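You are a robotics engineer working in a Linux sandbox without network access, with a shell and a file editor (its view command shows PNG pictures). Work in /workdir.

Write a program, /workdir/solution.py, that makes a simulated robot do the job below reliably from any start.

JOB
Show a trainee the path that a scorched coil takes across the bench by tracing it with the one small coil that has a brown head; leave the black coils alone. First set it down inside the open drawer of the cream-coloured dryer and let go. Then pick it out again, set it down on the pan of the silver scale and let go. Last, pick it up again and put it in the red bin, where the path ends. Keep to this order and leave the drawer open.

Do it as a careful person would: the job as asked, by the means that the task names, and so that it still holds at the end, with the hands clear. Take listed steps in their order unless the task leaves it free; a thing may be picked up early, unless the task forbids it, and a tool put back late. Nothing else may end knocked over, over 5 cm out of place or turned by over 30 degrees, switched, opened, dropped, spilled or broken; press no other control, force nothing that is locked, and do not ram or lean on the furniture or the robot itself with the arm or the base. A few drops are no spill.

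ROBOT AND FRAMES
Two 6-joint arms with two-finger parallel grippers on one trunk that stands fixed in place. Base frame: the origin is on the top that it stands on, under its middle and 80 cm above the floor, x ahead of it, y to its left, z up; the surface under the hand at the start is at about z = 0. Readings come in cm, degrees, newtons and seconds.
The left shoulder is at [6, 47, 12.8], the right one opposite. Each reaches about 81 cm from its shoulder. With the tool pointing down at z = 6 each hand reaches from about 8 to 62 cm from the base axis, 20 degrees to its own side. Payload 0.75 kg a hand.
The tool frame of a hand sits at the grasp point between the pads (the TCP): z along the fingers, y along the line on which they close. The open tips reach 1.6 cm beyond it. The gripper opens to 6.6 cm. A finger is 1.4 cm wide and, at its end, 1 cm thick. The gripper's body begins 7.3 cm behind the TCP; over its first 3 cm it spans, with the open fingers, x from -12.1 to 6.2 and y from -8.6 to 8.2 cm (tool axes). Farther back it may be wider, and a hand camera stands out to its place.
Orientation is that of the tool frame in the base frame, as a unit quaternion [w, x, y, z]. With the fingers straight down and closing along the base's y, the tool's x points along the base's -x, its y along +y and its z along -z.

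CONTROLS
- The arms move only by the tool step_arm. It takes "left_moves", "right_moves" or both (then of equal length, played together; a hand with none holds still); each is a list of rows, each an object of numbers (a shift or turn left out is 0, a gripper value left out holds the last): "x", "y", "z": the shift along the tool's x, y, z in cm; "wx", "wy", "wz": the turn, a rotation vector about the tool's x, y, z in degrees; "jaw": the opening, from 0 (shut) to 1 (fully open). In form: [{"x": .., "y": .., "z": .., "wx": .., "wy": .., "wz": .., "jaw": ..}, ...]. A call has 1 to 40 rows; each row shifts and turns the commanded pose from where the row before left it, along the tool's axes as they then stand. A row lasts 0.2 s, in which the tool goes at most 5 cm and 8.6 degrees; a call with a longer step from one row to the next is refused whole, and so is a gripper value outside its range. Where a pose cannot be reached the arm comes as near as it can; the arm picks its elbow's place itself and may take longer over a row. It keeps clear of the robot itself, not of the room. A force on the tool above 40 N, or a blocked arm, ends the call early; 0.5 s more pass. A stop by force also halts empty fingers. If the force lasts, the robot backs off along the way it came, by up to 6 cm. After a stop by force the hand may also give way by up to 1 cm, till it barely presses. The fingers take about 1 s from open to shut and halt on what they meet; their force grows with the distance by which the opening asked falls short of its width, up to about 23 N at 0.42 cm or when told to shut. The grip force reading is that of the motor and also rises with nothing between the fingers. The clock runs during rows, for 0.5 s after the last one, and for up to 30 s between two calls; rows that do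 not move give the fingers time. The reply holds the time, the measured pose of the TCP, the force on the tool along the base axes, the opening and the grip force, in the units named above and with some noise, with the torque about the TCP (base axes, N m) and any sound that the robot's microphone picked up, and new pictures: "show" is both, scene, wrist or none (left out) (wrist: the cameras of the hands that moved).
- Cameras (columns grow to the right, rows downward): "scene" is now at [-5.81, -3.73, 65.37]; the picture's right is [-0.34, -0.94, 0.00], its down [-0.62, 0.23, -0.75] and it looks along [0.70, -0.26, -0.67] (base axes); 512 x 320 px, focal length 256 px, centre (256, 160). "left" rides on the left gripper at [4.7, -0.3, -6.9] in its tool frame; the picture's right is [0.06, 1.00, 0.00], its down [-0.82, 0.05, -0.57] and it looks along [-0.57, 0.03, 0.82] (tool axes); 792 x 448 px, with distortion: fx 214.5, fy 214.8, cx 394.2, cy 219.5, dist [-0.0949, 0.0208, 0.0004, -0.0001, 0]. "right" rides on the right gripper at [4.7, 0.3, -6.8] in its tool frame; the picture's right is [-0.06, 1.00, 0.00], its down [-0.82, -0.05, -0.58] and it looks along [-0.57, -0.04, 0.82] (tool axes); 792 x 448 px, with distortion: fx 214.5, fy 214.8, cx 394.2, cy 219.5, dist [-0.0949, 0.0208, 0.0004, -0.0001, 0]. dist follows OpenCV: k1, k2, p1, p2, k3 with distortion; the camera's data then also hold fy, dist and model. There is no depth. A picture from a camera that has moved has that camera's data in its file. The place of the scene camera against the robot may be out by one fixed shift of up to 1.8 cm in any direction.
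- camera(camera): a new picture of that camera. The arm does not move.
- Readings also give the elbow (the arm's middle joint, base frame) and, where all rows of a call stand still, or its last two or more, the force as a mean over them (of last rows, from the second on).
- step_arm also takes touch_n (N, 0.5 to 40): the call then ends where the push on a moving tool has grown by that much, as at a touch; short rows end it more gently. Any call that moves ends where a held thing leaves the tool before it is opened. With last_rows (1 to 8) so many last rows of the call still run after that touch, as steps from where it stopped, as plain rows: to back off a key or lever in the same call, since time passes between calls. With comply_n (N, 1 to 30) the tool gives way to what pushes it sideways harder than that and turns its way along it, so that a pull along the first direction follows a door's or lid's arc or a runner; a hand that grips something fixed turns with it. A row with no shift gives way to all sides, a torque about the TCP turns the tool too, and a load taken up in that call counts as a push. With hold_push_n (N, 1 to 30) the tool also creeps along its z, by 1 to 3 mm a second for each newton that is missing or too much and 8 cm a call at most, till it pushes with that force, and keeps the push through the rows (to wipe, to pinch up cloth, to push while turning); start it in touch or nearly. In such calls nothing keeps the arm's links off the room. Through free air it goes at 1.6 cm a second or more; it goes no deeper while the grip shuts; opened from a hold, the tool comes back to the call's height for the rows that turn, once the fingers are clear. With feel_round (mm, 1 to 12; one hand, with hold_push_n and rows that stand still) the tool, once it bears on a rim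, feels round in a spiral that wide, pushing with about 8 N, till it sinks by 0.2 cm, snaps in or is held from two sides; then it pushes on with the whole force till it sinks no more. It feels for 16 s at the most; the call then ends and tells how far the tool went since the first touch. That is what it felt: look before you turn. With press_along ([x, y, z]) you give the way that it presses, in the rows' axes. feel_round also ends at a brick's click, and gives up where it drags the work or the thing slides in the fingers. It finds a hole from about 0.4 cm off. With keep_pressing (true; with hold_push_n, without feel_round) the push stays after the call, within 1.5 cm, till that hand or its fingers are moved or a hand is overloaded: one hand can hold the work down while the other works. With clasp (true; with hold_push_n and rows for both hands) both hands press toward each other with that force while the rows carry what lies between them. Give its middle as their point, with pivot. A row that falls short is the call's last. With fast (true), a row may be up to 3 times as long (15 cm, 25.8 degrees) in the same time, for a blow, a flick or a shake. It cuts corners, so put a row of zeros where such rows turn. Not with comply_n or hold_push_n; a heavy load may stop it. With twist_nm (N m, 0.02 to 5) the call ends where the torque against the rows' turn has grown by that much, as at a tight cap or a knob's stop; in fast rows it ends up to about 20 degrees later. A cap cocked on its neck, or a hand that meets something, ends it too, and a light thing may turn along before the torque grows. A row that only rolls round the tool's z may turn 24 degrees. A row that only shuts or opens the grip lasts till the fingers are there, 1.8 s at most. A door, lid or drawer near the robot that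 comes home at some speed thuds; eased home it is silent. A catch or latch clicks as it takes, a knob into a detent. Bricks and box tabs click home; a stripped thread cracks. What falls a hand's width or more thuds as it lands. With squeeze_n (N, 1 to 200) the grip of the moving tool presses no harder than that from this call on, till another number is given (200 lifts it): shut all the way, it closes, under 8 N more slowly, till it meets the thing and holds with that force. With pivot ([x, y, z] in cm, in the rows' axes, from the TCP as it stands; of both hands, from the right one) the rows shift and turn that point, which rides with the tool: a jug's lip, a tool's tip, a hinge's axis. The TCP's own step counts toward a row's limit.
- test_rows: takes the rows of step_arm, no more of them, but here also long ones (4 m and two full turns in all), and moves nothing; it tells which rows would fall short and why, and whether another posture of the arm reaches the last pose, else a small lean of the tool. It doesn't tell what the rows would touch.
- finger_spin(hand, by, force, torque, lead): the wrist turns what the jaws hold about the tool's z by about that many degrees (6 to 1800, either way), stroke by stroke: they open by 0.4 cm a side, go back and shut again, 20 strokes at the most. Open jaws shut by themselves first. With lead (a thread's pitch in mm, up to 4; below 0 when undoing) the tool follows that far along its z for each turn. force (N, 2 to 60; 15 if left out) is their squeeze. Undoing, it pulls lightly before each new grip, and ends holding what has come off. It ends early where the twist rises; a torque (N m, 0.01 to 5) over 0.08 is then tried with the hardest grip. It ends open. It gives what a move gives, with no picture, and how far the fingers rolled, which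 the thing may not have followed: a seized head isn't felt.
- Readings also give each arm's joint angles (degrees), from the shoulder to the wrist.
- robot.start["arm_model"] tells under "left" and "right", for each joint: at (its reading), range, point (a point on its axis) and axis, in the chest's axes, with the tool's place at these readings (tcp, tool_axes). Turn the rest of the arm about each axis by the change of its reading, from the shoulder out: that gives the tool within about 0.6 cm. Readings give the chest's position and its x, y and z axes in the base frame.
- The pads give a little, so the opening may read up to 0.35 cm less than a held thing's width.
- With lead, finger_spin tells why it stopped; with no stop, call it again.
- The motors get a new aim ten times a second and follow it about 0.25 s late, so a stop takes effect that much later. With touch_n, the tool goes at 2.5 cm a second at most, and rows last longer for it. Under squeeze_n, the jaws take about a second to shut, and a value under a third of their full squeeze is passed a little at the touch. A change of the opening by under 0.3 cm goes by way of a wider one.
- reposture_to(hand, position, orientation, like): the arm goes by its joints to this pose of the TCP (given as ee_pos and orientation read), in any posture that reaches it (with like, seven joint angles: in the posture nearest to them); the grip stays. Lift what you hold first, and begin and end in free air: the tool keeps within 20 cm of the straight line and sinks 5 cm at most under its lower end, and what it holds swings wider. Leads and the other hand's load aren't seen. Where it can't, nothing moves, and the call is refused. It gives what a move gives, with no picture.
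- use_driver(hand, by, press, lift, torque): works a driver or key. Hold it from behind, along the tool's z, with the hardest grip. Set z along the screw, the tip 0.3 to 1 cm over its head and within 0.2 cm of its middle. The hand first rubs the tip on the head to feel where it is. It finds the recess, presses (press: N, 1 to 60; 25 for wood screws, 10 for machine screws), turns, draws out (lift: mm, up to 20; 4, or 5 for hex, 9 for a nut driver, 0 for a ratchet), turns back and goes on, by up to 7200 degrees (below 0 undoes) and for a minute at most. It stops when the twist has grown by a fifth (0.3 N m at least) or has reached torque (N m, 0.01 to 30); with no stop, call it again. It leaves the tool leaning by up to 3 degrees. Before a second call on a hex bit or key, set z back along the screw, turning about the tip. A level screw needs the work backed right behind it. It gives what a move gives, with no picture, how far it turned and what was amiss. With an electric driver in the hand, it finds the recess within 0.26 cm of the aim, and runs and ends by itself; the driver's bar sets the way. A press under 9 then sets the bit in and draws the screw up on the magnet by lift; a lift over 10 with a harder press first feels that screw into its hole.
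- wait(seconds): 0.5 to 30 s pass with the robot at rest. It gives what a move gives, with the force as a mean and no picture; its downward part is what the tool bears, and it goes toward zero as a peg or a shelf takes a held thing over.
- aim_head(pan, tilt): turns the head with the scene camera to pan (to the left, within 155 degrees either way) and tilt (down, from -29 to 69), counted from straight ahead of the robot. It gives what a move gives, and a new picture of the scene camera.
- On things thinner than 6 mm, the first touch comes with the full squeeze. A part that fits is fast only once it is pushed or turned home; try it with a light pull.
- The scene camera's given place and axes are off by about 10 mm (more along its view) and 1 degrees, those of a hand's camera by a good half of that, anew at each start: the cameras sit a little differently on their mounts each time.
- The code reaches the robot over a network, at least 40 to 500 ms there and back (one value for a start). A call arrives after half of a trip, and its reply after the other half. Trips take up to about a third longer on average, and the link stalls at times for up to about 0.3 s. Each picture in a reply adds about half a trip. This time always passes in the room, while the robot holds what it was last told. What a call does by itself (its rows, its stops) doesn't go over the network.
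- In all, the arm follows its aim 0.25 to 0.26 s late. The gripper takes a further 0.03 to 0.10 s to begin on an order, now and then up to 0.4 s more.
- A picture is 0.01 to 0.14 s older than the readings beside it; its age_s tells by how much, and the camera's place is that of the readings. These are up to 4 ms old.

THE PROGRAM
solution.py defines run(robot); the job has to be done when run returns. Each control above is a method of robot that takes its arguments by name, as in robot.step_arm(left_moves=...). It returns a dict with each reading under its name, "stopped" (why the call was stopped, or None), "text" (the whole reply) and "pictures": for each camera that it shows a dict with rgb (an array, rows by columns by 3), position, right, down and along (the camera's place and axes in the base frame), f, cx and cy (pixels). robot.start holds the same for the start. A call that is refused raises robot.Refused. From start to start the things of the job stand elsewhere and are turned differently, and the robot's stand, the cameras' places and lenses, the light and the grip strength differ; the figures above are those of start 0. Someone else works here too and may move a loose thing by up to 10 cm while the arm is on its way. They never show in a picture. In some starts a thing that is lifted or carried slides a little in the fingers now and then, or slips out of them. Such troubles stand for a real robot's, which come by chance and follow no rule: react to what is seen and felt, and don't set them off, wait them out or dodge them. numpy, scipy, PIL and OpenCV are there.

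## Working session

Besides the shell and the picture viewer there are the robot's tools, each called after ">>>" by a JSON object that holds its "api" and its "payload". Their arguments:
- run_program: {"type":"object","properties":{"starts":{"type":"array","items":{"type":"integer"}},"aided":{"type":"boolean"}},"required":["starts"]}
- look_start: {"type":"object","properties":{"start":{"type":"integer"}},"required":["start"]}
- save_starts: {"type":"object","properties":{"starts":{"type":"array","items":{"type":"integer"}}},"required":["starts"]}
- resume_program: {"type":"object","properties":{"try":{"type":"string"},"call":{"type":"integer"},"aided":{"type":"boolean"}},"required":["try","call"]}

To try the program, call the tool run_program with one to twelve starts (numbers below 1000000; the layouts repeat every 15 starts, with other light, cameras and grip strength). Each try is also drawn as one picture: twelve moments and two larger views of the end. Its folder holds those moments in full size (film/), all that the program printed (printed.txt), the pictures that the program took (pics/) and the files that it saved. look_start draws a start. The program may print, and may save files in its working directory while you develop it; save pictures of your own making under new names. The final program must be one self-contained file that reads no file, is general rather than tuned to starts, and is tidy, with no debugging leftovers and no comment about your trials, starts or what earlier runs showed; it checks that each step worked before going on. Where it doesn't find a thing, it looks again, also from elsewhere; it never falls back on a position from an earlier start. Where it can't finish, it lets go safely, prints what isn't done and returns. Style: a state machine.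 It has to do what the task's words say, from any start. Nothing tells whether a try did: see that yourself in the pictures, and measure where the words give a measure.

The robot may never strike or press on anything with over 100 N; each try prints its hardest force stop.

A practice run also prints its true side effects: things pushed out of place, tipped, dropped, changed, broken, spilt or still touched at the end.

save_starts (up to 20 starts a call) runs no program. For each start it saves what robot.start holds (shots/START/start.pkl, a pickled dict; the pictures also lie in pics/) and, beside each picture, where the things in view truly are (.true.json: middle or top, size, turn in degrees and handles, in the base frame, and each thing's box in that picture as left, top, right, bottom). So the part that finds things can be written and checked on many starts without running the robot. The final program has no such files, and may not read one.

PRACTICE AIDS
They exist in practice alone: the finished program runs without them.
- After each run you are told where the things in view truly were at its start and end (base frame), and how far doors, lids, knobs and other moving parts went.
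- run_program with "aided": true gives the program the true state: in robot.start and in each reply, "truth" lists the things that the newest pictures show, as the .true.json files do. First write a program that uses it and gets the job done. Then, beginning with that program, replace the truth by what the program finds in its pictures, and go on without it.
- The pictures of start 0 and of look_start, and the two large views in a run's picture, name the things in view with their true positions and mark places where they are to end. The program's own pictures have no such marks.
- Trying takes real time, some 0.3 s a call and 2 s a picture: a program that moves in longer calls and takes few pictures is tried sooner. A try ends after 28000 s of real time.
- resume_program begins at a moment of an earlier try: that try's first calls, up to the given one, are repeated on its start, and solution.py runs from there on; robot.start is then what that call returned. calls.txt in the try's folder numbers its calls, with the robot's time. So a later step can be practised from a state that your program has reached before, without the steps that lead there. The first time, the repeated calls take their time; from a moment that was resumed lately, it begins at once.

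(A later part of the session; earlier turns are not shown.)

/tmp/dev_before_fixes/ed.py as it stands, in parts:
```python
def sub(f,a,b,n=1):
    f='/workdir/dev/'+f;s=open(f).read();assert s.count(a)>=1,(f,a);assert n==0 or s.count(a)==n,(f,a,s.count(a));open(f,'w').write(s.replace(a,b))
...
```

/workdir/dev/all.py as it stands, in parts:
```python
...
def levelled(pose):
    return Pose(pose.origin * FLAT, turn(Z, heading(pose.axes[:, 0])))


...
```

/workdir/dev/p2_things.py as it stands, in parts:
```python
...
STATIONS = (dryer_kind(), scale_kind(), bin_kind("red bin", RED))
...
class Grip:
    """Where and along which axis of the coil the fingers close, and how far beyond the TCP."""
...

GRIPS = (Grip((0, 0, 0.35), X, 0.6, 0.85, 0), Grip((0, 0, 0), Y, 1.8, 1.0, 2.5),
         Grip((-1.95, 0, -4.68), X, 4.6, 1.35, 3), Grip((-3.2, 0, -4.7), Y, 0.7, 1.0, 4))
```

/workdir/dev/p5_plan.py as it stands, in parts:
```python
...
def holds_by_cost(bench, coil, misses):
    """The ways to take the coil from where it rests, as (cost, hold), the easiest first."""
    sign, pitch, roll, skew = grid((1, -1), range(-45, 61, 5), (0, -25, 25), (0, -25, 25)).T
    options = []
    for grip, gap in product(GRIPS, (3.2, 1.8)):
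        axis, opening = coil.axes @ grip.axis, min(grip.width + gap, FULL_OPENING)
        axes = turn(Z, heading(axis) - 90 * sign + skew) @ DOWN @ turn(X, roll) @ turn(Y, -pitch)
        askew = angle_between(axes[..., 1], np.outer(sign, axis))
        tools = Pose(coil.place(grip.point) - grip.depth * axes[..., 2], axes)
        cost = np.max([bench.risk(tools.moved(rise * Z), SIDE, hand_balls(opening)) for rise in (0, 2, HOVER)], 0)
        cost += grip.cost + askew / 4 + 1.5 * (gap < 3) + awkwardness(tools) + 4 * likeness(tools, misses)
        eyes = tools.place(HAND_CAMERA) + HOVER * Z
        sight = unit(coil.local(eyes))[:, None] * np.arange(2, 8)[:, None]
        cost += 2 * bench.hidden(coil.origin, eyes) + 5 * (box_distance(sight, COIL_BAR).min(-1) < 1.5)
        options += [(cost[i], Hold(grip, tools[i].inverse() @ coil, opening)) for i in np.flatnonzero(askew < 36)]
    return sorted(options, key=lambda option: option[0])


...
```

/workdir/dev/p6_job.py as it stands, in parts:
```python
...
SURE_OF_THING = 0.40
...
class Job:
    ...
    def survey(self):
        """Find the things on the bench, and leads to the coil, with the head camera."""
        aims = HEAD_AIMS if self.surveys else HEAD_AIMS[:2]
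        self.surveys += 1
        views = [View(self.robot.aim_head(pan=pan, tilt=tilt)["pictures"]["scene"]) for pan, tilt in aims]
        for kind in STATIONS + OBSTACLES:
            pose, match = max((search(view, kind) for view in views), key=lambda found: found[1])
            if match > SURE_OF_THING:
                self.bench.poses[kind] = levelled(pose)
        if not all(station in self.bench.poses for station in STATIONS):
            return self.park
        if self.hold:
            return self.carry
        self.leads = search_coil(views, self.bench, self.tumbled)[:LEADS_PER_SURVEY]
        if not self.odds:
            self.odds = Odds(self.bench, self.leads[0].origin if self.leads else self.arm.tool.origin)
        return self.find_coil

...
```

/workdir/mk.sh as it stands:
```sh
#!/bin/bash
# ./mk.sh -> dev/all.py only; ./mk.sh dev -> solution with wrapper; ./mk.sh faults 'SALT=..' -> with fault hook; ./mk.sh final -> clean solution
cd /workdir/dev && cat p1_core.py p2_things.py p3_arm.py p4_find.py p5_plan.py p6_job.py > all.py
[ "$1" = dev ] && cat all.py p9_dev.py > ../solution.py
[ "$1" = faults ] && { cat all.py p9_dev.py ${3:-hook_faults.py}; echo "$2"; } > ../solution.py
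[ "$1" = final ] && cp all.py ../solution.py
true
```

```bash
cd /workdir && grep -v "step n=\|^  search [dsrgp]" runs/014_start132/trace.txt | cut -c1-220 | head -70
```

```text
== clear_view leg 0 t 0.0 call 0 stance [ 1.1 27.  25.9 -1.1 -0.1  0.3] op 6.58 TRUE [9.4, -31.5, 3.4] -117.0 0
== survey leg 0 t 4.5 call 2 stance [  0.4  34.7  42.7  -0.4  -0.1 -45.5] op 6.58 TRUE [9.4, -31.5, 3.4] -117.0 0
  leads ['[  6.7 -31.2   5.5] yaw -116 tilt 3', '[10.7  0.5  1.3] yaw -108 tilt 84']
HOOK shifted scale [-8.8 -2.7  0. ]
HOOK shifted red bin [-9.3 -1.4  0. ]
== find_coil leg 0 t 4.5 call 4 stance [  0.4  34.7  42.7  -0.4  -0.1 -45.5] op 6.58 TRUE [9.4, -31.5, 3.4] -117.0 0
  hold 0.6 3.8 cost 0.8 [112.8  19.4   6.5  62.   13.2  -7. ] -> 0.1 tilt 0 [  5.   28.9   9.5  -5.   -1.3 -14.9]
  vantage [104.9  19.3  18.4  49.9  11.5  -9.7] on [ -1.6 -27.1   2.6]
  search_coil #0 0.00    TRUE [9.4, -31.5, 3.4] -117.0 0
  hold 0.6 3.8 cost 2.3 [ 74.7  44.7   1.6 -90.9  35.   -0.5] -> 1.4 tilt 0 [ -2.3  32.1   9.2  47.3  36.2 -33.4]
  vantage [ 66.5  47.   12.9 -82.7  34.7   4.5] on [15.  -1.   0.6]
  search_coil #1 0.00    TRUE [9.4, -31.5, 3.4] -117.0 0
== comb leg 0 t 53.0 call 8 stance [ 66.5  46.9  12.6 -82.6  33.7   5. ] op 6.58 TRUE [9.4, -31.5, 3.4] -117.0 0
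  vantage [ 46.8  16.3  14.  -62.9  30.1  16.1] on [  7.5 -32.5   1.5]
  search_coil #2 0.55 [  8.6 -33.5   4.4] yaw -116 tilt 1 [  9.5 -31.7   2.5] T TRUE [9.4, -31.5, 3.4] -117.0 0
== check leg 0 t 61.2 call 12 stance [ 46.3  16.4  14.  -62.6  29.8  16.9] op 6.58 TRUE [9.4, -31.5, 3.4] -117.0 0
== approach leg 0 t 61.2 call 12 stance [ 46.3  16.4  14.  -62.6  29.8  16.9] op 6.58 TRUE [9.4, -31.5, 3.4] -117.0 0
  hold 0.6 3.8 cost 3.5 [  81.    13.9    8.2 -107.4  -33.4   10.4] -> 0.4 tilt 0 [ -2.7  31.2   9.4  17.7  10.6 -33.3]
  search_coil #3 0.55 [  8.2 -32.6   5.4] yaw -116 tilt 1 [  9.1 -30.8   3.5] T TRUE [9.4, -31.5, 3.4] -117.0 0
  search_coil #4 0.59 [  8.3 -32.6   5.4] yaw -117 tilt 1 [  9.1 -30.8   3.4] T TRUE [9.4, -31.5, 3.4] -117.0 0
  search_coil #5 0.58 [  8.2 -32.7   5.4] yaw -117 tilt 1 [  9.1 -30.9   3.4] T TRUE [9.4, -31.5, 3.4] -117.0 0
== grasp leg 0 t 98.7 call 21 stance [  83.1   14.6    8.4 -109.8  -32.2   10.2] op 3.8 TRUE [9.4, -31.5, 3.4] -117.0 0
  search_coil #6 0.59 [  8.4 -32.7   5.3] yaw -117 tilt 3 [  9.2 -30.9   3.4] T TRUE [9.4, -31.5, 3.4] -117.0 0
== carry leg 0 t 167.1 call 58 stance [  82.    14.4   12.2 -109.3  -32.9   12.1] op 0.57 TRUE [9.5, -31.8, 8.8] -118.0 1
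  vantage [-18.3  20.2  21.1  53.3  29.4 -21.9] on [ 35.  -46.4   4. ]
  held #7 0.36 [0.4 0.  1.3] was [0.4 0.  1.3] turn [ 0.6 -1.   0.4] now [ 25.3 -53.1  20.7] yaw -56 tilt 1 old [ 25.4 -53.1  20.7] yaw -55 tilt 1 TRUE [24.5, -51.3, 18.7] -55.0 2
  locate #8 dryer's drawer 0.46 sup 0.52 [ 34.5 -49.9  -0.1] yaw -1 tilt 3 lean [ 2.6 -2.1  0. ] was [ 35.  -46.4   0. ] yaw 0 tilt 0 offsets [0. 0. 0. 0. 0.]
== set_down leg 0 t 176.5 call 61 stance [-18.5  20.1  22.   54.2  31.8 -22.4] op 0.57 TRUE [24.5, -51.3, 18.7] -55.0 2
  held #9 0.34 [ 0.5 -0.   1.3] was [0.4 0.  1.3] turn [ 0.1 -1.6 -0.2] now [ 37.4 -50.8  15.1] yaw -75 tilt 1 old [ 37.5 -50.8  15.1] yaw -75 tilt 0 TRUE [36.8, -48.8, 12.9] -75.0 1
  locate #10 dryer's drawer 0.41 sup 0.57 [ 35.3 -48.7   0.3] yaw -1 tilt 1 lean [-0.8  0.2  0. ] was [ 35.1 -48.9   0. ] yaw -0 tilt 0 offsets [ 0.6  0.3  2.7  0.7 -0.2]
== find_coil leg 0 t 212.8 call 79 stance [ -6.9  31.4  14.4  20.8  13.6 -32.7] op 3.16 TRUE [37.7, -48.7, 6.4] -77.0 0
  hold 0.6 3.8 cost 0.1 [ -6.9  31.9   9.5  20.2   8.6 -23.5] -> 0.0 tilt 0 [ -7.5  29.1   9.5   6.9   3.  -24.8]
  vantage [ -9.8  24.1  19.4  23.8  15.3 -32. ] on [ 37.6 -48.8   5.6]
  search_coil #11 0.63 [ 38.4 -50.4   8.2] yaw -74 tilt 1 [ 37.9 -48.5   6.3] T TRUE [37.7, -48.7, 6.4] -77.0 0
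== check leg 0 t 217.7 call 81 stance [ -9.6  24.   19.9  23.4  15.2 -31.2] op 3.16 TRUE [37.7, -48.7, 6.4] -77.0 0
  locate #12 dryer's drawer 0.50 sup 0.62 [ 35.3 -48.9   0.1] yaw 0 tilt 1 lean [-0.6 -0.4  0. ] was [ 35.3 -48.8   0. ] yaw -1 tilt 0 offsets [ 0.6  0.6  2.4  0.6 -0.8]
== approach leg 1 t 217.7 call 81 stance [ -9.6  24.   19.9  23.2  14.9 -31.5] op 3.16 TRUE [37.7, -48.7, 6.4] -77.0 0
  hold 0.6 3.8 cost 0.1 [ -6.3  32.3   9.5  21.9   9.3 -23.2] -> 0.0 tilt 0 [ 55.6  24.1   8.3   6.1   2.7 -24.9]
  search_coil #13 0.65 [ 38.2 -50.6   8.5] yaw -77 tilt 1 [ 37.8 -48.7   6.5] T TRUE [37.7, -48.7, 6.4] -77.0 0
  search_coil #14 0.64 [ 38.3 -50.6   8.4] yaw -77 tilt 1 [ 37.9 -48.6   6.5] T TRUE [37.7, -48.7, 6.4] -77.0 0
  search_coil #15 0.65 [ 38.4 -50.6   8.4] yaw -77 tilt 1 [ 37.9 -48.6   6.5] T TRUE [37.7, -48.7, 6.4] -77.0 0
== grasp leg 1 t 264.8 call 89 stance [ -6.4  32.2  11.8  18.8   8.7 -23.8] op 3.73 TRUE [37.7, -48.7, 6.4] -77.0 0
  search_coil #16 0.69 [ 38.3 -50.6   8.6] yaw -77 tilt 0 [ 37.9 -48.7   6.6] T TRUE [37.7, -48.7, 6.4] -77.0 0
== carry leg 1 t 299.0 call 101 stance [ -6.4  31.9  14.1  19.6   9.3 -21. ] op 0.56 TRUE [37.4, -48.4, 11.3] -77.0 2
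  vantage [ 65.3  15.2  22.   -3.6  -1.5 -24.7] on [ 16.3 -25.9   2.8]
HOOK dropped at [ 37.7 -50.6  20.8]
== recover leg 1 t 302.8 call 103 stance [ -6.4  31.9  20.8  19.7   9.6 -19.2] op 0.01 TRUE [31.1, -43.8, 3.7] 148.0 84
== lost leg 1 t 304.2 call 104 stance [ -6.4  31.8  20.8  19.7   9.6 -19.2] op 0.01 TRUE [31.1, -43.8, 3.7] 148.0 84
== find_coil leg 1 t 308.5 call 106 stance [ -6.4  31.8  26.6  20.1   9.6 -19. ] op 3.28 TRUE [31.1, -43.8, 3.7] 148.0 84
== comb leg 1 t 308.5 call 106 stance [ -6.4  31.8  26.6  20.1   9.6 -19. ] op 3.28 TRUE [31.1, -43.8, 3.7] 148.0 84
  vantage [ -9.9  27.6  19.8  23.6  10.7 -18.4] on [ 37.5 -50.    4.5]
  search_coil #17 0.56 [ 30.4 -41.2   4.4] yaw 146 tilt 80 [ 31.  -43.9   4.2] T TRUE [31.1, -43.8, 3.7] 148.0 84
== check leg 1 t 311.9 call 108 stance [ -9.6  27.8  20.1  23.5  10.4 -18.7] op 3.28 TRUE [31.1, -43.8, 3.7] 148.0 84
== approach leg 1 t 311.9 call 108 stance [ -9.6  27.8  20.1  23.5  10.4 -18.7] op 3.28 TRUE [31.1, -43.8, 3.7] 148.0 84
  hold 4.6 6.4 cost 19.5 [   3.    24.2    4.5 -151.3  -16.8   30.7] -> 3.0 tilt 84 [ 63.2  24.7   3.3  33.5  19.3 -29.2]
  search_coil #18 0.54 [ 30.4 -41.1   4.5] yaw 148 tilt 80 [ 31.  -43.8   4.1] T TRUE [31.1, -43.8, 3.7] 148.0 84
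  search_coil #19 0.49 [ 30.2 -41.3   4.2] yaw 149 tilt 83 [ 30.8 -44.    3.9] T TRUE [31.0, -43.8, 3.7] 148.0 84
  search_coil #20 0.47 [ 30.3 -41.3   4.3] yaw 147 tilt 83 [ 30.8 -44.    3.9] T TRUE [31.0, -43.8, 3.7] 148.0 84
== grasp leg 1 t 367.1 call 118 stance [   2.9   24.2    6.9 -149.   -15.7   31.9] op 6.42 TRUE [31.0, -43.8, 3.7] 148.0 84
  search_coil #21 0.47 [ 30.3 -41.4   4.3] yaw 147 tilt 82 [ 30.8 -44.1   3.9] T TRUE [31.0, -43.8, 3.7] 148.0 84
== find_coil leg 1 t 389.4 call 123 stance [   2.9   24.1   10.8 -150.5  -14.1   35.2] op 6.35 TRUE [31.0, -43.8, 3.7] 148.0 84
  hold 0.6 2.4 cost 110.9 [ 14.2  25.4   4.7  43.  -13.7  14.6] -> 1.9 tilt 0 [ 64.7  25.2   7.8 -48.  -47.8 -43. ]
  vantage [ 15.9  29.2  18.2  41.4 -13.2  15. ] on [ 30.5 -44.6   3.6]
  search_coil #22 0.55 [ 30.3 -40.8   3.8] yaw 149 tilt 82 [ 31.  -43.5   3.6] T TRUE [31.0, -43.8, 3.7] 148.0 84
== check leg 1 t 408.7 call 128 stance [ 15.9  29.3  19.1  40.8 -14.1  13.9] op 6.42 TRUE [31.0, -43.8, 3.7] 148.0 84
== approach leg 1 t 408.7 call 128 stance [ 15.9  29.3  19.1  40.8 -14.1  13.9] op 6.42 TRUE [31.0, -43.8, 3.7] 148.0 84
  hold 0.6 2.4 cost 112.7 [ 15.1  25.5   4.8  44.4 -10.5  10.7] -> 2.3 tilt 0 [ 64.7  25.2   7.8 -48.  -51.5 -46.3]
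== find_coil leg 1 t 423.9 call 129 stance [ 16.   29.3  24.   41.2 -14.3  15.3] op 6.42 TRUE [31.0, -43.8, 3.7] 148.0 84
  hold 0.6 2.4 cost 112.0 [  15.1   25.5    4.8 -135.6  -10.5   10.7] -> 2.4 tilt 84 [ 57.2  20.8   3.6 -10.4  -2.7 -14.8]
  vantage [  12.7   25.8   19.4 -113.3  -13.8    5.9] on [ 30.6 -44.1   3.6]
```

```bash
cd /workdir && grep -v "step n=" runs/014_start120/trace.txt | cut -c1-200 | head -32; echo; grep -v "step n=\|^  search [dsrgp]" runs/014_start133/trace.txt | cut -c1-200 | head -40
```

```text
== clear_view leg 0 t 0.0 call 0 stance [ 35.7  26.6  33.8 -35.7  -0.1   0.5] op 6.62 TRUE [29.2, -22.0, 3.4] 73.0 0
== survey leg 0 t 5.5 call 2 stance [  0.2  34.8  42.1  -0.6   0.3 -44.7] op 6.62 TRUE [29.2, -22.0, 3.4] 73.0 0
  search dryer's drawer 0.56 [ 37.1 -51.7   2.2] yaw 1 tilt 2
  search dryer's drawer 0.51 [ 38.6 -51.8   1.3] yaw -1 tilt 2
  search scale 0.40 [ 63.1 -28.2   1.5] yaw -0 tilt 1
  search scale 0.34 [55.2 52.7 -0.3] yaw 90 tilt 1
  search red bin 0.72 [49.4 -1.4  0.2] yaw -137 tilt 0
  search red bin 0.71 [50.7 -1.   0.5] yaw 43 tilt 0
  search green bin 0.64 [76.2 -2.   1.5] yaw 90 tilt 1
  search green bin 0.61 [78.6 -1.7  1.2] yaw 90 tilt 1
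  search press 0.60 [30.6 16.   0.5] yaw 1 tilt 3
  search press 0.42 [32.4 17.2 -0.3] yaw 1 tilt 0
HOOK shifted red bin [-5.1 -5.   0. ]
== park leg 0 t 5.5 call 4 stance [  0.2  34.8  42.1  -0.6   0.3 -44.7] op 6.62 TRUE [29.2, -22.0, 3.4] 73.0 0
== survey leg 0 t 25.9 call 5 stance [-25.   35.   42.    0.1   0.7 -44.7] op 6.62 TRUE [29.2, -22.0, 3.4] 73.0 0
  search dryer's drawer 0.43 [ 38.  -52.5   1. ] yaw 1 tilt 1
  search dryer's drawer 0.54 [ 37.8 -51.1   1.9] yaw -1 tilt 1
  search dryer's drawer 0.58 [ 36.3 -51.5   1.7] yaw 1 tilt 1
  search dryer's drawer 0.50 [ 37.5 -52.4   1.3] yaw 0 tilt 1
  search dryer's drawer 0.28 [51.1 45.2  3.7] yaw -174 tilt 3
  search scale 0.40 [ 63.1 -28.2   1.5] yaw -0 tilt 1
  search scale 0.35 [ 65.  -28.2   0.6] yaw 2 tilt 1
  search scale 0.45 [ 61.7 -27.7   1. ] yaw -0 tilt 1
  search scale 0.48 [ 62.8 -28.1   1.7] yaw 1 tilt 1
  search scale 0.42 [ 64.7 -26.6   0.5] yaw 0 tilt 0
  search red bin 0.73 [48.9 -1.5  0.9] yaw 43 tilt 1
  search red bin 0.72 [50.5 -1.   0.8] yaw -138 tilt 0
  search red bin 0.77 [48.  -1.3 -0.1] yaw -136 tilt 0
  search red bin 0.71 [49.5 -1.6  0.5] yaw 43 tilt 0
  search red bin 0.78 [50.9 -0.1  0.8] yaw 42 tilt 1
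  search green bin 0.64 [76.2 -1.9  1.4] yaw 90 tilt 1
  search green bin 0.51 [79.8 -1.7  1. ] yaw -91 tilt 1

== clear_view leg 0 t 0.0 call 0 stance [ 1.  28.6 27.5 -0.9 -0.2  0.5] op 6.61 TRUE [11.2, -30.0, 3.4] 166.0 0
== survey leg 0 t 4.7 call 2 stance [  0.1  34.5  42.4  -0.4   0.  -45.5] op 6.61 TRUE [11.2, -30.0, 3.4] 166.0 0
  leads ['[  9.5 -28.6   5.3] yaw 166 tilt 1', '[ 28.  -10.3   1.4] yaw 2 tilt 85', '[  6.  -47.2   5.3] yaw 169 tilt 3']
HOOK shifted red bin [9.7 2.2 0. ]
== find_coil leg 0 t 4.7 call 4 stance [  0.1  34.5  42.4  -0.4   0.  -45.5] op 6.61 TRUE [11.2, -30.0, 3.4] 166.0 0
  hold 0.6 3.8 cost 0.7 [ 97.4  14.7   6.5 -12.7   0.   -0. ] -> 0.6 tilt 0 [ 0.7 27.3  9.5 43.8 -0.  -0. ]
  vantage [ 91.1  11.6  18.4  -6.3  -1.7 -14.9] on [  6.1 -32.6   2.6]
  search_coil #0 0.61 [  9.8 -28.8   5.3] yaw 168 tilt 2 [ 11.8 -29.3   3.4]  TRUE [11.2, -30.0, 3.4] 166.0 0
== check leg 0 t 34.2 call 6 stance [ 90.2  11.7  18.3  -5.5  -2.3 -14.8] op 6.61 TRUE [11.2, -30.0, 3.4] 166.0 0
== approach leg 0 t 34.2 call 6 stance [ 90.2  11.7  18.3  -5.5  -2.3 -14.8] op 6.61 TRUE [11.2, -30.0, 3.4] 166.0 0
  hold 0.6 3.8 cost 0.0 [ 78.2  18.3   6.5  -0.7  -0.2 -20. ] -> 0.0 tilt 0 [  1.8  28.4   9.5  -2.3  -0.8 -20. ]
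  search_coil #1 0.59 [  9.9 -29.    5. ] yaw 168 tilt 3 [ 11.9 -29.4   3.1]  TRUE [11.2, -30.0, 3.4] 166.0 0
  search_coil #2 0.60 [  9.6 -29.2   5.5] yaw 169 tilt 2 [ 11.6 -29.6   3.6]  TRUE [11.2, -30.0, 3.4] 166.0 0
  search_coil #3 0.61 [  9.6 -29.1   5.5] yaw 169 tilt 2 [ 11.5 -29.5   3.5]  TRUE [11.2, -30.0, 3.4] 166.0 0
== grasp leg 0 t 55.9 call 16 stance [ 78.2  18.    8.4   0.8  -1.6 -19.3] op 3.8 TRUE [11.2, -30.0, 3.4] 166.0 0
  search_coil #4 0.62 [  9.5 -29.1   5.4] yaw 168 tilt 2 [ 11.5 -29.5   3.5]  TRUE [11.2, -30.0, 3.4] 166.0 0
== carry leg 0 t 83.8 call 29 stance [ 78.2  17.7  11.5   1.   -1.4 -18.2] op 0.55 TRUE [11.3, -30.4, 8.6] 167.0 1
  vantage [ -2.6  22.2  23.9   2.1   0.7 -19.6] on [ 34.6 -48.1   4. ]
HOOK dropped at [ 23.9 -34.5  23.8]
== recover leg 0 t 91.4 call 32 stance [ 34.7  21.8  23.8   2.1  -0.6 -19. ] op 0.02 TRUE [19.5, -42.0, 0.7] -46.0 84
== lost leg 0 t 93.0 call 33 stance [ 34.8  21.9  23.8   2.1  -0.6 -19. ] op 0.02 TRUE [19.5, -42.0, 0.7] -46.0 84
== find_coil leg 0 t 98.5 call 35 stance [ 35.   21.8  29.8   1.7  -0.6 -19.3] op 3.2 TRUE [19.5, -42.0, 0.7] -46.0 84
== comb leg 0 t 98.5 call 35 stance [ 35.   21.8  29.8   1.7  -0.6 -19.3] op 3.2 TRUE [19.5, -42.0, 0.7] -46.0 84
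  vantage [ 32.3  18.4  17.    4.3   0.3 -19.3] on [ 25.  -35.    1.5]
  search_coil #5 0.00   T TRUE [19.5, -42.0, 0.7] -46.0 84
  vantage [ 33.8  24.8  17.  -57.  -16.2  -9.2] on [ 30.  -35.    1.5]
  search_coil #6 0.54 [ 20.5 -45.1   1.5] yaw -45 tilt 80 [ 20.5 -42.3   1.1] T TRUE [19.5, -42.0, 0.7] -46.0 84
== check leg 0 t 112.5 call 40 stance [ 33.9  24.7  17.1 -57.2 -16.   -9.2] op 3.2 TRUE [19.5, -42.0, 0.7] -46.0 84
== approach leg 0 t 112.5 call 40 stance [ 33.9  24.7  17.1 -57.2 -16.   -9.2] op 3.2 TRUE [19.5, -42.0, 0.7] -46.0 84
  hold 0.6 3.8 cost 118.3 [  6.3  14.2   1.8  13.9   3.6 -14.6] -> 3.8 tilt 84 [ -9.5  29.    4.8  44.   10.4 -10.8]
== find_coil leg 0 t 120.9 call 41 stance [ 34.2  25.   22.4 -57.4 -16.4  -8.1] op 3.2 TRUE [19.5, -42.0, 0.7] -46.0 84
  hold 0.6 3.8 cost 118.3 [  6.3  14.2   1.8  13.9   3.6 -14.6] -> 3.8 tilt 84 [ -9.5  29.    4.8  44.   10.4 -10.8]
  vantage [ 18.7  13.   16.4   1.6   0.4 -15. ] on [ 21.  -41.8   0.6]
  search_coil #7 0.58 [ 19.9 -45.4   2. ] yaw -46 tilt 76 [ 20.  -42.6   1.4] T TRUE [19.5, -42.0, 0.7] -46.0 84
== check leg 0 t 128.2 call 44 stance [ 19.5  13.1  16.4   0.6   0.3 -14.9] op 3.2 TRUE [19.5, -42.0, 0.7] -46.0 84
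== approach leg 0 t 128.2 call 44 stance [ 19.5  13.1  16.4   0.6   0.3 -14.9] op 3.2 TRUE [19.5, -42.0, 0.7] -46.0 84
  hold 0.6 3.8 cost 117.9 [ 5.8 13.6  1.8 12.7  2.2 -9.8] -> 3.7 tilt 84 [-9.5 27.9  4.8 59.   8.6 -5.1]
== find_coil leg 0 t 139.3 call 45 stance [ 19.2  12.9  22.3   0.9   0.4 -15.4] op 3.2 TRUE [19.5, -42.0, 0.7] -46.0 84
  hold 0.6 3.8 cost 117.2 [ 5.8 13.6  1.8 12.7  2.2 -9.8] -> 3.7 tilt 84 [-9.5 27.9  4.8 59.   8.6 -5.1]
  vantage [ 18.7  13.8  16.6  -0.3  -0.1 -10. ] on [ 20.5 -42.1   0.6]
```

```bash
cd /workdir && awk '/== grasp leg 1 t 367/,/== find_coil leg 1 t 389/' runs/014_start132/trace.txt | cut -c1-200; echo; awk '/== grasp leg 1 t 408/,/== find_coil leg 1 t 434/' runs/014_start128/trace.txt | cut -c1-200; echo; awk '/== grasp leg 0 t 98/,/== carry leg 0/' runs/014_start132/trace.txt | cut -c1-160
```

```text
== grasp leg 1 t 367.1 call 118 stance [   2.9   24.2    6.9 -149.   -15.7   31.9] op 6.42 TRUE [31.0, -43.8, 3.7] 148.0 84
      step n=3 t 375.6 at [30.15, -45.81, 6.4] err [0.66, -0.15, 0.89] rot [-0.6 -2.4  0.4] F [-3.6, -2.7, 9.7] op 6.38  
      step n=4 t 377.0 at [30.16, -45.82, 6.36] err [0.67, -0.16, 1.05] rot [-0.4 -2.3  0.3] F [-0.2, -0.3, 12.7] op 6.4  
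      step n=1 t 377.8 at [30.17, -45.83, 6.36] err [0.68, -0.17, 0.89] rot [-0.4 -2.3  0.3] F [-4.1, -2.8, 10.8] op 6.4  
      step n=1 t 378.7 at [30.18, -45.83, 6.35] err [0.69, -0.17, 0.88] rot [-0.4 -2.3  0.3] F [-4.6, -2.8, 9.9] op 6.4  
  search_coil #21 0.47 [ 30.3 -41.4   4.3] yaw 147 tilt 82 [ 30.8 -44.1   3.9] T TRUE [31.0, -43.8, 3.7] 148.0 84
      step n=11 t 389.4 at [30.03, -45.79, 10.77] err [0.54, -0.13, -0.7] rot [-1.8 -1.1 -1.6] F [8.8, 0.7, -18.6] op 6.35  
== find_coil leg 1 t 389.4 call 123 stance [   2.9   24.1   10.8 -150.5  -14.1   35.2] op 6.35 TRUE [31.0, -43.8, 3.7] 148.0 84

== grasp leg 1 t 408.8 call 131 stance [ 20.2  37.3   6.4 137.  -28.4 -29.9] op 3.9 TRUE [38.6, -35.2, 2.3] 1.0 90
      step n=14 t 419.2 at [39.94, -33.78, 6.79] err [0.6, 0.24, 0.25] rot [-0.1  0.   0.4] F [8.7, 2.7, 3.9] op 3.9  
      step n=4 t 420.9 at [39.88, -33.71, 6.79] err [0.54, 0.31, 0.45] rot [-0.3 -0.1  0.7] F [7.3, 2.4, 5.7] op 3.9  
      step n=4 t 422.5 at [39.89, -33.66, 6.8] err [0.55, 0.36, 0.66] rot [-0.3 -0.4  1. ] F [4.8, 1.4, 11.1] op 3.9  
      step n=1 t 423.6 at [39.84, -33.71, 6.74] err [0.5, 0.31, 0.19] rot [-0.7 -0.1  0.9] F [6.1, 3.3, 1.4] op 3.9  
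      step n=1 t 424.6 at [39.83, -33.72, 6.74] err [0.49, 0.3, 0.19] rot [-0.7 -0.1  0.9] F [6.8, 2.9, 1.2] op 3.9  
  search_coil #26 0.49 [ 36.9 -34.    0.3] yaw 11 tilt 93 [ 38.8 -34.    2.3] T TRUE [38.6, -35.2, 2.3] 1.0 90
      step n=11 t 434.3 at [39.38, -33.93, 11.65] err [0.04, 0.09, -0.9] rot [-0.8  1.4  0.2] F [0.5, 0.1, -9.8] op 3.9  
== find_coil leg 1 t 434.3 call 137 stance [ 21.4  35.8  11.7 138.1 -33.5 -40.4] op 3.9 TRUE [38.6, -35.2, 2.3] 1.0 90

== grasp leg 0 t 98.7 call 21 stance [  83.1   14.6    8.4 -109.8  -32.2   10.2] op 3.8 TRUE [9.4, -31.5, 3.4] -117.0 0
      step n=1 t 106.9 at [7.87, -32.51, 8.07] err [0.22, -0.01, 0.17] rot [ 0.2 -1.   0.3] F [-2.6, -0.2, 6.8] op 3.8  
      step n=4 t 108.3 at [7.85, -32.47, 7.86] err [0.2, 0.03, 0.16] rot [ 0.2 -1.   0.3] F [-2.2, 1.3, 7.4] op 3.8  
      step n=4 t 109.8 at [7.84, -32.42, 7.6] err [0.19, 0.08, 0.1] rot [ 0.2 -0.8  0.2] F [-2.3, 0.6, 7.3] op 3.8  
      step n=4 t 111.2 at [7.83, -32.39, 7.45] err [0.18, 0.11, 0.15] rot [ 0.2 -0.8  0.2] F [-2.4, 0.5, 6.8] op 3.8  
      step n=4 t 112.7 at [7.83, -32.42, 7.17] err [0.18, 0.08, 0.07] rot [ 0.2 -0.8  0.1] F [-2.7, 0.4, 6.2] op 3.8  
      step n=4 t 114.1 at [7.86, -32.45, 7.07] err [0.21, 0.05, 0.17] rot [ 0.3 -0.6  0.1] F [-2.3, 0.4, 7.1] op 3.8  
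      step n=4 t 115.5 at [7.81, -32.4, 6.88] err [0.16, 0.1, 0.18] rot [ 0.3 -0.6  0.2] F [-1.5, 0.2, 7.1] op 3.8  
      step n=4 t 117.0 at [7.83, -32.43, 6.84] err [0.18, 0.07, 0.34] rot [ 0.2 -0.7  0.2] F [-1.2, 1.8, 6.5] op 3.8  
      step n=4 t 118.4 at [7.84, -32.44, 6.78] err [0.19, 0.06, 0.48] rot [ 0.2 -0.7  0.2] F [-1.4, -1.3, 6.9] op 3.8  
      step n=4 t 119.8 at [7.85, -32.46, 6.77] err [0.2, 0.04, 0.67] rot [ 0.1 -0.7  0.2] F [-1.0, -0.9, 6.0] op 3.8  
      step n=4 t 121.3 at [7.86, -32.48, 6.75] err [0.21, 0.02, 0.85] rot [ 0.1 -0.7  0.1] F [-1.1, -1.3, 4.8] op 3.8  
      step n=4 t 122.7 at [7.87, -32.48, 6.74] err [0.22, 0.02, 1.04] rot [ 0.1 -0.7  0.1] F [-1.1, -1.5, 4.9] op 3.81  
      step n=4 t 124.2 at [7.88, -32.49, 6.73] err [0.23, 0.01, 1.23] rot [ 0.  -0.7 -0. ] F [-1.2, -0.6, 4.6] op 3.81  
      step n=4 t 125.6 at [7.89, -32.49, 6.73] err [0.24, 0.01, 1.43] rot [ 0.  -0.7 -0. ] F [0.1, -1.7, 4.9] op 3.81  
      step n=4 t 127.0 at [7.91, -32.52, 6.71] err [0.26, -0.02, 1.61] rot [ 0.  -0.7 -0. ] F [-1.0, -1.3, 4.3] op 3.81  
      step n=4 t 128.5 at [7.92, -32.52, 6.7] err [0.27, -0.02, 1.8] rot [ 0.  -0.7 -0. ] F [-0.1, -1.4, 4.4] op 3.81  
      step n=4 t 129.9 at [7.93, -32.51, 6.7] err [0.28, -0.01, 2.0] rot [ 0.1 -0.8  0.1] F [0.3, 0.4, 3.4] op 3.76  
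      step n=4 t 131.4 at [7.94, -32.51, 6.7] err [0.29, -0.01, 2.2] rot [ 0.1 -0.8  0.1] F [-0.7, -1.0, 3.6] op 3.76  
      step n=4 t 132.8 at [7.94, -32.51, 6.69] err [0.29, -0.01, 2.39] rot [ 0.1 -0.8  0.1] F [-0.5, -1.8, 3.2] op 3.76  
      step n=4 t 134.3 at [7.94, -32.51, 6.69] err [0.29, -0.01, 2.59] rot [ 0.1 -0.8  0.1] F [0.5, -0.1, 3.1] op 3.76  
      step n=4 t 135.7 at [7.95, -32.51, 6.69] err [0.3, -0.01, 2.79] rot [ 0.1 -0.8  0.1] F [0.0, -0.5, 2.5] op 3.76  
      step n=4 t 137.1 at [7.95, -32.51, 6.68] err [0.3, -0.01, 2.98] rot [ 0.1 -0.8  0.1] F [-0.1, -1.0, 2.7] op 3.76  
      step n=4 t 138.6 at [7.95, -32.51, 6.68] err [0.3, -0.01, 3.18] rot [-0.  -0.8  0.1] F [0.6, -0.7, 2.2] op 3.76  
      step n=4 t 140.0 at [7.95, -32.51, 6.67] err [0.3, -0.01, 3.37] rot [-0.  -0.8  0.1] F [1.0, 0.2, 2.6] op 3.76  
      step n=4 t 141.4 at [7.95, -32.51, 6.67] err [0.3, -0.01, 3.57] rot [-0.  -0.8  0.1] F [0.5, 0.0, 2.1] op 3.76  
      step n=4 t 142.8 at [7.96, -32.51, 6.67] err [0.31, -0.01, 3.77] rot [-0.  -0.8  0.1] F [-0.2, 0.1, 1.9] op 3.76  
      step n=4 t 144.3 at [7.96, -32.51, 6.67] err [0.31, -0.01, 3.97] rot [-0.  -0.8  0.1] F [0.7, -0.1, 2.1] op 3.76  
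      step n=4 t 145.7 at [7.96, -32.51, 6.67] err [0.31, -0.01, 4.17] rot [-0.  -0.8  0.1] F [2.2, -0.3, 2.2] op 3.76  
      step n=4 t 147.2 at [7.96, -32.51, 6.66] err [0.31, -0.01, 4.36] rot [-0.  -0.8  0.1] F [0.0, -0.9, 2.4] op 3.76  
      step n=4 t 148.6 at [7.96, -32.51, 6.66] err [0.31, -0.01, 4.56] rot [-0.  -0.8  0.1] F [1.1, 0.2, 2.5] op 3.76  
      step n=4 t 150.0 at [7.96, -32.51, 6.66] err [0.0, 0.0, 0.2] rot [-0. -0.  0.] F [1.6, -0.1, 1.1] op 3.76  
      step n=4 t 151.5 at [7.96, -32.51, 6.66] err [0.0, 0.0, 0.4] rot [-0. -0.  0.] F [-0.3, 0.0, 1.9] op 3.76  
      step n=4 t 152.9 at [7.95, -32.47, 6.66] err [-0.01, 0.04, 0.6] rot [-0. -0.  0.] F [0.9, -0.8, 1.9] op 3.76  
      step n=4 t 154.4 at [7.95, -32.47, 6.65] err [-0.01, 0.04, 0.79] rot [-0. -0.  0.] F [0.7, 0.2, 2.0] op 3.76  
      step n=1 t 155.2 at [7.95, -32.47, 6.65] err [-0.01, 0.04, 0.79] rot [-0. -0.  0.] F [0.9, -0.4, 2.1] op 3.76  
  search_coil #6 0.59 [  8.4 -32.7   5.3] yaw -117 tilt 3 [  9.2 -30.9   3.4] T TRUE [9.4, -31.5, 3.4] -117.0 0
      step n=2 t 164.2 at [7.95, -32.48, 6.65] err [-0.01, 0.03, 0.79] rot [-0.  -0.1  0. ] F [1.0, -3.9, 1.0] op 0.57  
      step n=11 t 167.1 at [7.99, -32.76, 12.2] err [0.03, -0.25, 0.34] rot [-1.3 -0.5 -0.2] F [1.9, 1.6, -10.7] op 0.57  
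== carry leg 0 t 167.1 call 58 stance [  82.    14.4   12.2 -109.3  -32.9   12.1] op 0.57 TRUE [9.5, -31.8, 8.8] -118.0 1
```

```bash
cd /workdir && cat t46.py; cat t42.py | head -60; cat t44.py | head -40
```

```text
from t45 import *
from multiprocessing import Pool
def wide(B,coil,pitches,rolls,skews,gaps,grips):
    best=(999,)
    for grip,gap in product(grips,gaps):
        opening=min(grip.width+gap,6.6);axis=coil.axes@grip.axis
        if abs(axis[2])>.8: continue
        sign,pitch,roll,skew=grid((1,-1),pitches,rolls,skews).T
        level=unit(axis*FLAT);across=sign[:,None]*level
        base=np.stack([np.cross(across,-Z),across,np.broadcast_to(-Z,across.shape)],-1)
        axes=turn(Z,skew)@base@turn(X,roll)@turn(Y,-pitch)
        mis=angle_between(axes[...,1],sign[:,None]*axis)
        tool=Pose(coil.place(grip.point)-grip.depth*axes[...,2],axes)
        c=np.max([B.risk(tool.moved(h*Z),SIDE,hand_balls(opening)) for h in (0,2,HOVER)],0)+awkwardness(tool)+grip.cost+mis/5+(3.2-gap)+100*(mis>36)
        i=np.argmin(c)
        best=min(best,(round(float(c[i]),1),grip.width,gap,int(pitch[i]),int(roll[i]),int(skew[i])))
    return best
MORE=(*GRIPS,Grip((-0.7,0,-4.7),Y,.7,1,4),Grip((-1.95,0,-4.7),Y,.7,1,4))
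SHALLOW=(*GRIPS,Grip((0,0,0.35),X,.6,1.3,3),Grip((-3.6,0,-4.7),Y,.7,1.3,6))
def job(n):
    B,coil,leg,r,run=case(n)
    if leg==2 and margin(STATIONS[2],B.poses[STATIONS[2]].inverse()@coil)>0: return None
    a=wide(B,coil,range(-30,61,5),[0],[0],(3.2,1.8),GRIPS)
    if a[0]<100: return (n,)
    return n,r,wide(B,coil,range(-60,61,5),[0],[0],(3.2,1.8,1.2),GRIPS),wide(B,coil,range(-60,61,10),(-25,0,25),[0],(3.2,1.8),GRIPS),wide(B,coil,range(-60,61,10),(-25,0,25),(-25,0,25),(3.2,1.8),GRIPS),wide(B,coil,range(-60,61,10),(-25,0,25),(-25,0,25),(3.2,1.8,1.2),SHALLOW)
with Pool(2) as P: R=[r for r in P.map(job,range(300),4) if r]
bad=[r for r in R if len(r)>1]
print(len(R),len(bad),[sum(r[k][0]>=100 for r in bad) for k in (2,3,4,5)])
for r in bad[:25]: print(r)
from t45 import *
from multiprocessing import Pool
np.set_printoptions(precision=0)
def job(n):
    B,coil,leg,r,run=case(n);t0=time.time()
    if leg==2 and margin(STATIONS[2],B.poses[STATIONS[2]].inverse()@coil)>0: return 0,'in bin'
    s=f'{n} {run[-3:]} leg{leg} r{r} {coil.origin}';bad=0
    for st in STATIONS[leg:]:
        h,c=choose_hold(B,coil,st,[]);k=angle_between(h.coil.axes@h.grip.axis,Y);h=h.pinched(h.coil);p,c2=choose_placing(B,st,h)
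        coil=B.poses[st]@p;u=unrest(coil);r=np.argmin(COIL_RESTS@coil.axes[2])
        s+=f' | w{h.grip.width} k{min(k,180-k):.0f} {c:.0f}>{c2:.0f} r{r}'+(f'+{u:.0f}' if u>3 else '')
        ax=rotation(swing(coil.axes@COIL_RESTS[r],-Z))@coil.axes;coil=resting(Pose(coil.origin,ax),B)
        if max(c,c2)>=100: bad=1;break
    return bad,s+f' {time.time()-t0:.0f}s'
if __name__=='__main__':
    with Pool(2) as P: R=P.map(job,range(int(sys.argv[1])),1)
    for b,s in R[:35]: print(s)
    print('BAD',sum(b for b,_ in R))
    for b,s in R:
        if b: print(s)
import sys;sys.path.insert(0,'dev')
from ev import *
R=[]
for f in sorted(glob.glob('runs/01[23]*/log.pkl')):
    run=f.split('/')[1]
    for i,e in enumerate(load(run)['events']):
        if e['what']!='coil' or not e['fits']: continue
        p=Pose(*e['fits'][0][:2])
        T=[t for t in e['reply'].get('truth',[]) if t['name']=='coil part' and t['centre'][1]<30 and t['centre'][2]<25]
        ok=e['fits'][0][2]>.37 if run<'013' else bool(T) and length(p.place([-1.95,0,-2])-T[0]['centre'])<3 and abs(angle_between(p.axes[:,2],Z)-T[0].get('tilt',0))<12
        if not ok: continue
        arm,cam,v,B,rgb=setup(e)
        pts=p.place([(0,y,z) for y,z in oval(0,0,.5,.8)]);px=v.project(pts[None]);c=sample(v.clear,px)[0]
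        br=sample(v.channels[BROWN],px)[0]
        R.append((*[float(v.match(q,p[None],unseen=.1)[0]) for q in COIL_CLOSE_UP],float(br.mean()),float(c.mean()),e['fits'][0][2],run[-3:],i))
print(len(R))
for k,n in enumerate(['body','ring','brown']):
    print(n,np.round(np.percentile([r[k] for r in R],[0,1,3,10,50]),2).tolist())
    for r in sorted(R,key=lambda r:r[k])[:8]: print('   ',[round(x,2) if isinstance(x,float) else x for x in r])
```

```bash
cd /workdir && cat > t47.py <<'E'
import glob,re,collections
R=collections.defaultdict(list)
for f in sorted(glob.glob('runs/01[0-4]*/trace.txt')):
    L=open(f).read().split('== ')
    s=[b for b in L if b.startswith('survey')]
    if not s: continue
    best={}
    for m in re.finditer(r"  search ([a-z' ]+) (\d\.\d\d) (.*)",s[0]):
        best[m[1]]=max(best.get(m[1],(0,)),(float(m[2]),f.split('/')[1],m[3]))
    for k,v in best.items(): R[k].append(v)
for k,v in R.items():
    print(k,len(v)); 
    for x in sorted(v)[:7]: print('   ',x)
E
python t47.py
```

```text
dryer's drawer 40
    (0.55, '010_start12', '[ 35.8 -49.5   1.5] yaw -2 tilt 2')
    (0.56, '014_start120', '[ 37.1 -51.7   2.2] yaw 1 tilt 2')
    (0.57, '010_start7', '[ 34.2 -48.9   1.1] yaw -0 tilt 1')
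    (0.57, '013_start125', '[ 37.7 -54.1   1.3] yaw -2 tilt 1')
    (0.58, '012_start107', '[ 33.7 -51.2   1.1] yaw 0 tilt 1')
    (0.58, '012_start112', '[ 33.3 -49.6  -0.3] yaw 0 tilt 1')
    (0.58, '013_start120', '[ 37.1 -51.6   2.1] yaw 1 tilt 2')
scale 40
    (0.4, '014_start120', '[ 63.1 -28.2   1.5] yaw -0 tilt 1')
    (0.44, '013_start120', '[ 62.8 -28.1   1.4] yaw 1 tilt 1')
    (0.45, '010_start13', '[ 31.4 -26.6  -0.4] yaw 1 tilt 0')
    (0.47, '012_start117', '[ 26.1 -25.4  -0.5] yaw 1 tilt 1')
    (0.47, '014_start133', '[ 31.5 -24.7  -0. ] yaw -0 tilt 0')
    (0.49, '012_start114', '[ 60.4 -24.8   0.2] yaw -0 tilt 0')
    (0.5, '010_start12', '[ 27.3 -25.6   1.2] yaw -0 tilt 1')
red bin 40
    (0.66, '012_start111', '[52.7 -6.9 -0.8] yaw 26 tilt 1')
    (0.68, '010_start6', '[55.  -5.7 -0.7] yaw -154 tilt 0')
    (0.7, '012_start107', '[ 12.3 -13.4   0.2] yaw -120 tilt 0')
    (0.7, '014_start124', '[ 9.9 19.4 -0.2] yaw -21 tilt 0')
    (0.71, '013_start124', '[ 9.6 18.3  0.1] yaw -21 tilt 0')
    (0.72, '013_start120', '[50.6 -1.1  0.6] yaw -137 tilt 0')
    (0.72, '014_start120', '[49.4 -1.4  0.2] yaw -137 tilt 0')
green bin 40
    (0.53, '013_start129', '[73.9 -0.5 -1.7] yaw -91 tilt 2')
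    (0.53, '014_start129', '[73.5 -0.3 -1.5] yaw 88 tilt 1')
    (0.53, '014_start131', '[63.1 -6.7 -0.9] yaw -89 tilt 1')
    (0.54, '010_start11', '[62.9 -4.1 -1.4] yaw -89 tilt 1')
    (0.54, '012_start114', '[75.3  0.3 -0.4] yaw -91 tilt 0')
    (0.61, '012_start111', '[69.1 -1.3 -1.9] yaw -90 tilt 1')
    (0.63, '010_start6', '[72.1  1.2 -1.6] yaw 93 tilt 1')
press 40
    (0.37, '012_start109', '[ 48.  -40.2  -0.5] yaw 88 tilt 0')
    (0.48, '013_start128', '[27.8 20.2 -0.2] yaw 0 tilt 1')
    (0.49, '014_start128', '[27.5 19.   0.5] yaw 1 tilt 1')
    (0.51, '010_start8', '[28.2 19.7 -0.1] yaw 1 tilt 1')
    (0.52, '012_start113', '[30.1 19.2  0. ] yaw -0 tilt 1')
    (0.53, '010_start13', '[29.8 16.2 -0.2] yaw 1 tilt 2')
    (0.53, '010_start4', '[36.  33.5 -0.2] yaw -180 tilt 1')
```

```bash
cd /workdir && cat > /tmp/e.py <<'E'
from ed import *
sub('p2_things.py' if False else 'dev/p2_things.py','''GRIPS = (Grip((0, 0, 0.35), X, 0.6, 0.85, 0), Grip((0, 0, 0), Y, 1.8, 1.0, 2.5),
         Grip((-1.95, 0, -4.68), X, 4.6, 1.35, 3), Grip((-3.2, 0, -4.7), Y, 0.7, 1.0, 4))''',
'''GRIPS = (Grip((0, 0, 0.35), X, 0.6, 0.85, 0), Grip((0, 0, 0.35), X, 0.6, 1.25, 4),
         Grip((0, 0, 0), Y, 1.8, 1.0, 2.5), Grip((-1.95, 0, -4.68), X, 4.6, 1.35, 3),
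         Grip((-3.2, 0, -4.7), Y, 0.7, 1.0, 4), Grip((-3.6, 0, -4.7), Y, 0.7, 1.3, 7))
GAP_COSTS = {3.2: 0, 1.8: 1.5, 1.2: 5}    # by how much wider than the coil the fingers open''')
sub('dev/p5_plan.py','product(GRIPS, (3.2, 1.8))','product(GRIPS, GAP_COSTS)')
sub('dev/p5_plan.py','1.5 * (gap < 3)','GAP_COSTS[gap]')
sub('dev/p6_job.py','''            if match > SURE_OF_THING:
                self.bench.poses[kind] = levelled(pose)''','''            missing = kind in STATIONS and kind not in self.bench.poses
            if match > SURE_OF_THING - 0.04 * missing * (self.surveys - 1):
                self.bench.poses[kind] = levelled(pose)''')
E
cat dev/ed.py; PYTHONPATH=dev python /tmp/e.py && ./mk.sh dev && time python t42.py 60 | tail -12; sed -n 100,112p runs/014_start132/calls.txt | cut -c1-160
```

```text
def sub(f,a,b,n=1):
    f='/workdir/dev/'+f;s=open(f).read();assert s.count(a)>=1,(f,a);assert n==0 or s.count(a)==n,(f,a,s.count(a));open(f,'w').write(s.replace(a,b))
def between(f,a,b,new):
    f='/workdir/dev/'+f;s=open(f).read();i=s.index(a);j=s.index(b,i) if b else len(s);open(f,'w').write(s[:i]+new+s[j:])
100 296.2 s step_arm
101 299.0 s step_arm
102 301.4 s step_arm
103 302.8 s step_arm
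104 304.2 s step_arm
105 305.7 s step_arm
106 308.5 s step_arm
107 311.1 s step_arm
108 311.9 s step_arm
109 326.0 s step_arm
110 328.1 s step_arm
111 335.2 s step_arm
112 337.2 s step_armTraceback (most recent call last):
  File "/tmp/e.py", line 2, in <module>
    sub('p2_things.py' if False else 'dev/p2_things.py','''GRIPS = (Grip((0, 0, 0.35), X, 0.6, 0.85, 0), Grip((0, 0, 0), Y, 1.8, 1.0, 2.5),
    ~~~^^^^^^^^^^^^^^^^^^^^^^^^^^^^^^^^^^^^^^^^^^^^^^^^^^^^^^^^^^^^^^^^^^^^^^^^^^^^^^^^^^^^^^^^^^^^^^^^^^^^^^^^^^^^^^^^^^^^^^^^^^^^^^^^^^^^
             Grip((-1.95, 0, -4.68), X, 4.6, 1.35, 3), Grip((-3.2, 0, -4.7), Y, 0.7, 1.0, 4))''',
             ^^^^^^^^^^^^^^^^^^^^^^^^^^^^^^^^^^^^^^^^^^^^^^^^^^^^^^^^^^^^^^^^^^^^^^^^^^^^^^^^^^^^
    ...<2 lines>...
             Grip((-3.2, 0, -4.7), Y, 0.7, 1.0, 4), Grip((-3.6, 0, -4.7), Y, 0.7, 1.3, 7))
             ^^^^^^^^^^^^^^^^^^^^^^^^^^^^^^^^^^^^^^^^^^^^^^^^^^^^^^^^^^^^^^^^^^^^^^^^^^^^^
    GAP_COSTS = {3.2: 0, 1.8: 1.5, 1.2: 5}    # by how much wider than the coil the fingers open''')
    ^^^^^^^^^^^^^^^^^^^^^^^^^^^^^^^^^^^^^^^^^^^^^^^^^^^^^^^^^^^^^^^^^^^^^^^^^^^^^^^^^^^^^^^^^^^^^^^^
  File "/workdir/dev/ed.py", line 2, in sub
    f='/workdir/dev/'+f;s=open(f).read();assert s.count(a)>=1,(f,a);assert n==0 or s.count(a)==n,(f,a,s.count(a));open(f,'w').write(s.replace(a,b))
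                          ~~~~^^^
FileNotFoundError: [Errno 2] No such file or directory: '/workdir/dev/dev/p2_things.py'
```

```bash
cd /workdir && sed -i "s#'p2_things.py' if False else ##; s#'dev/p#'p#g" /tmp/e.py && PYTHONPATH=dev python /tmp/e.py && ./mk.sh dev && time python t42.py 60 | tail -12
```

```text
25 106 leg1 r3 [ 35. -22.   2.] | w0.7 k0 7>4 r0 | w0.6 k0 0>0 r0 7s
in bin
27 108 leg0 r0 [ 36. -31.   5.] | w0.6 k0 0>0 r0 | w0.6 k0 0>0 r0 | w0.6 k0 0>1 r0 6s
28 109 leg1 r3 [ 36. -16.   2.] | w0.7 k0 7>4 r0 | w0.6 k0 0>1 r0 8s
29 110 leg2 r2 [ 38. -20.   3.] | w0.6 k0 3>1 r0 6s
30 111 leg0 r3 [ 21. -38.   0.] | w0.7 k35 18>7 r0+20 | w0.6 k0 1>0 r0 | w0.6 k0 0>0 r0 8s
31 112 leg1 r0 [ 41. -52.   8.] | w1.8 k0 3>0 r0 | w0.6 k0 2>1 r0 7s
32 113 leg2 r4 [26. -4.  1.] | w0.7 k0 5>14 r4 6s
33 114 leg2 r1 [ 64. -11.   1.] | w0.6 k25 14>21 r1+20 7s
34 115 leg0 r2 [ 31. -36.   4.] | w0.6 k0 3>4 r2 | w0.6 k0 2>3 r2 | w0.6 k0 1>11 r2 15s
BAD 1
11 117 leg0 r1 [ 16. -49.   1.] | w4.6 k25 117>4 r1 3s
real	3m37.964s
user	6m43.071s
sys	0m22.936s
```

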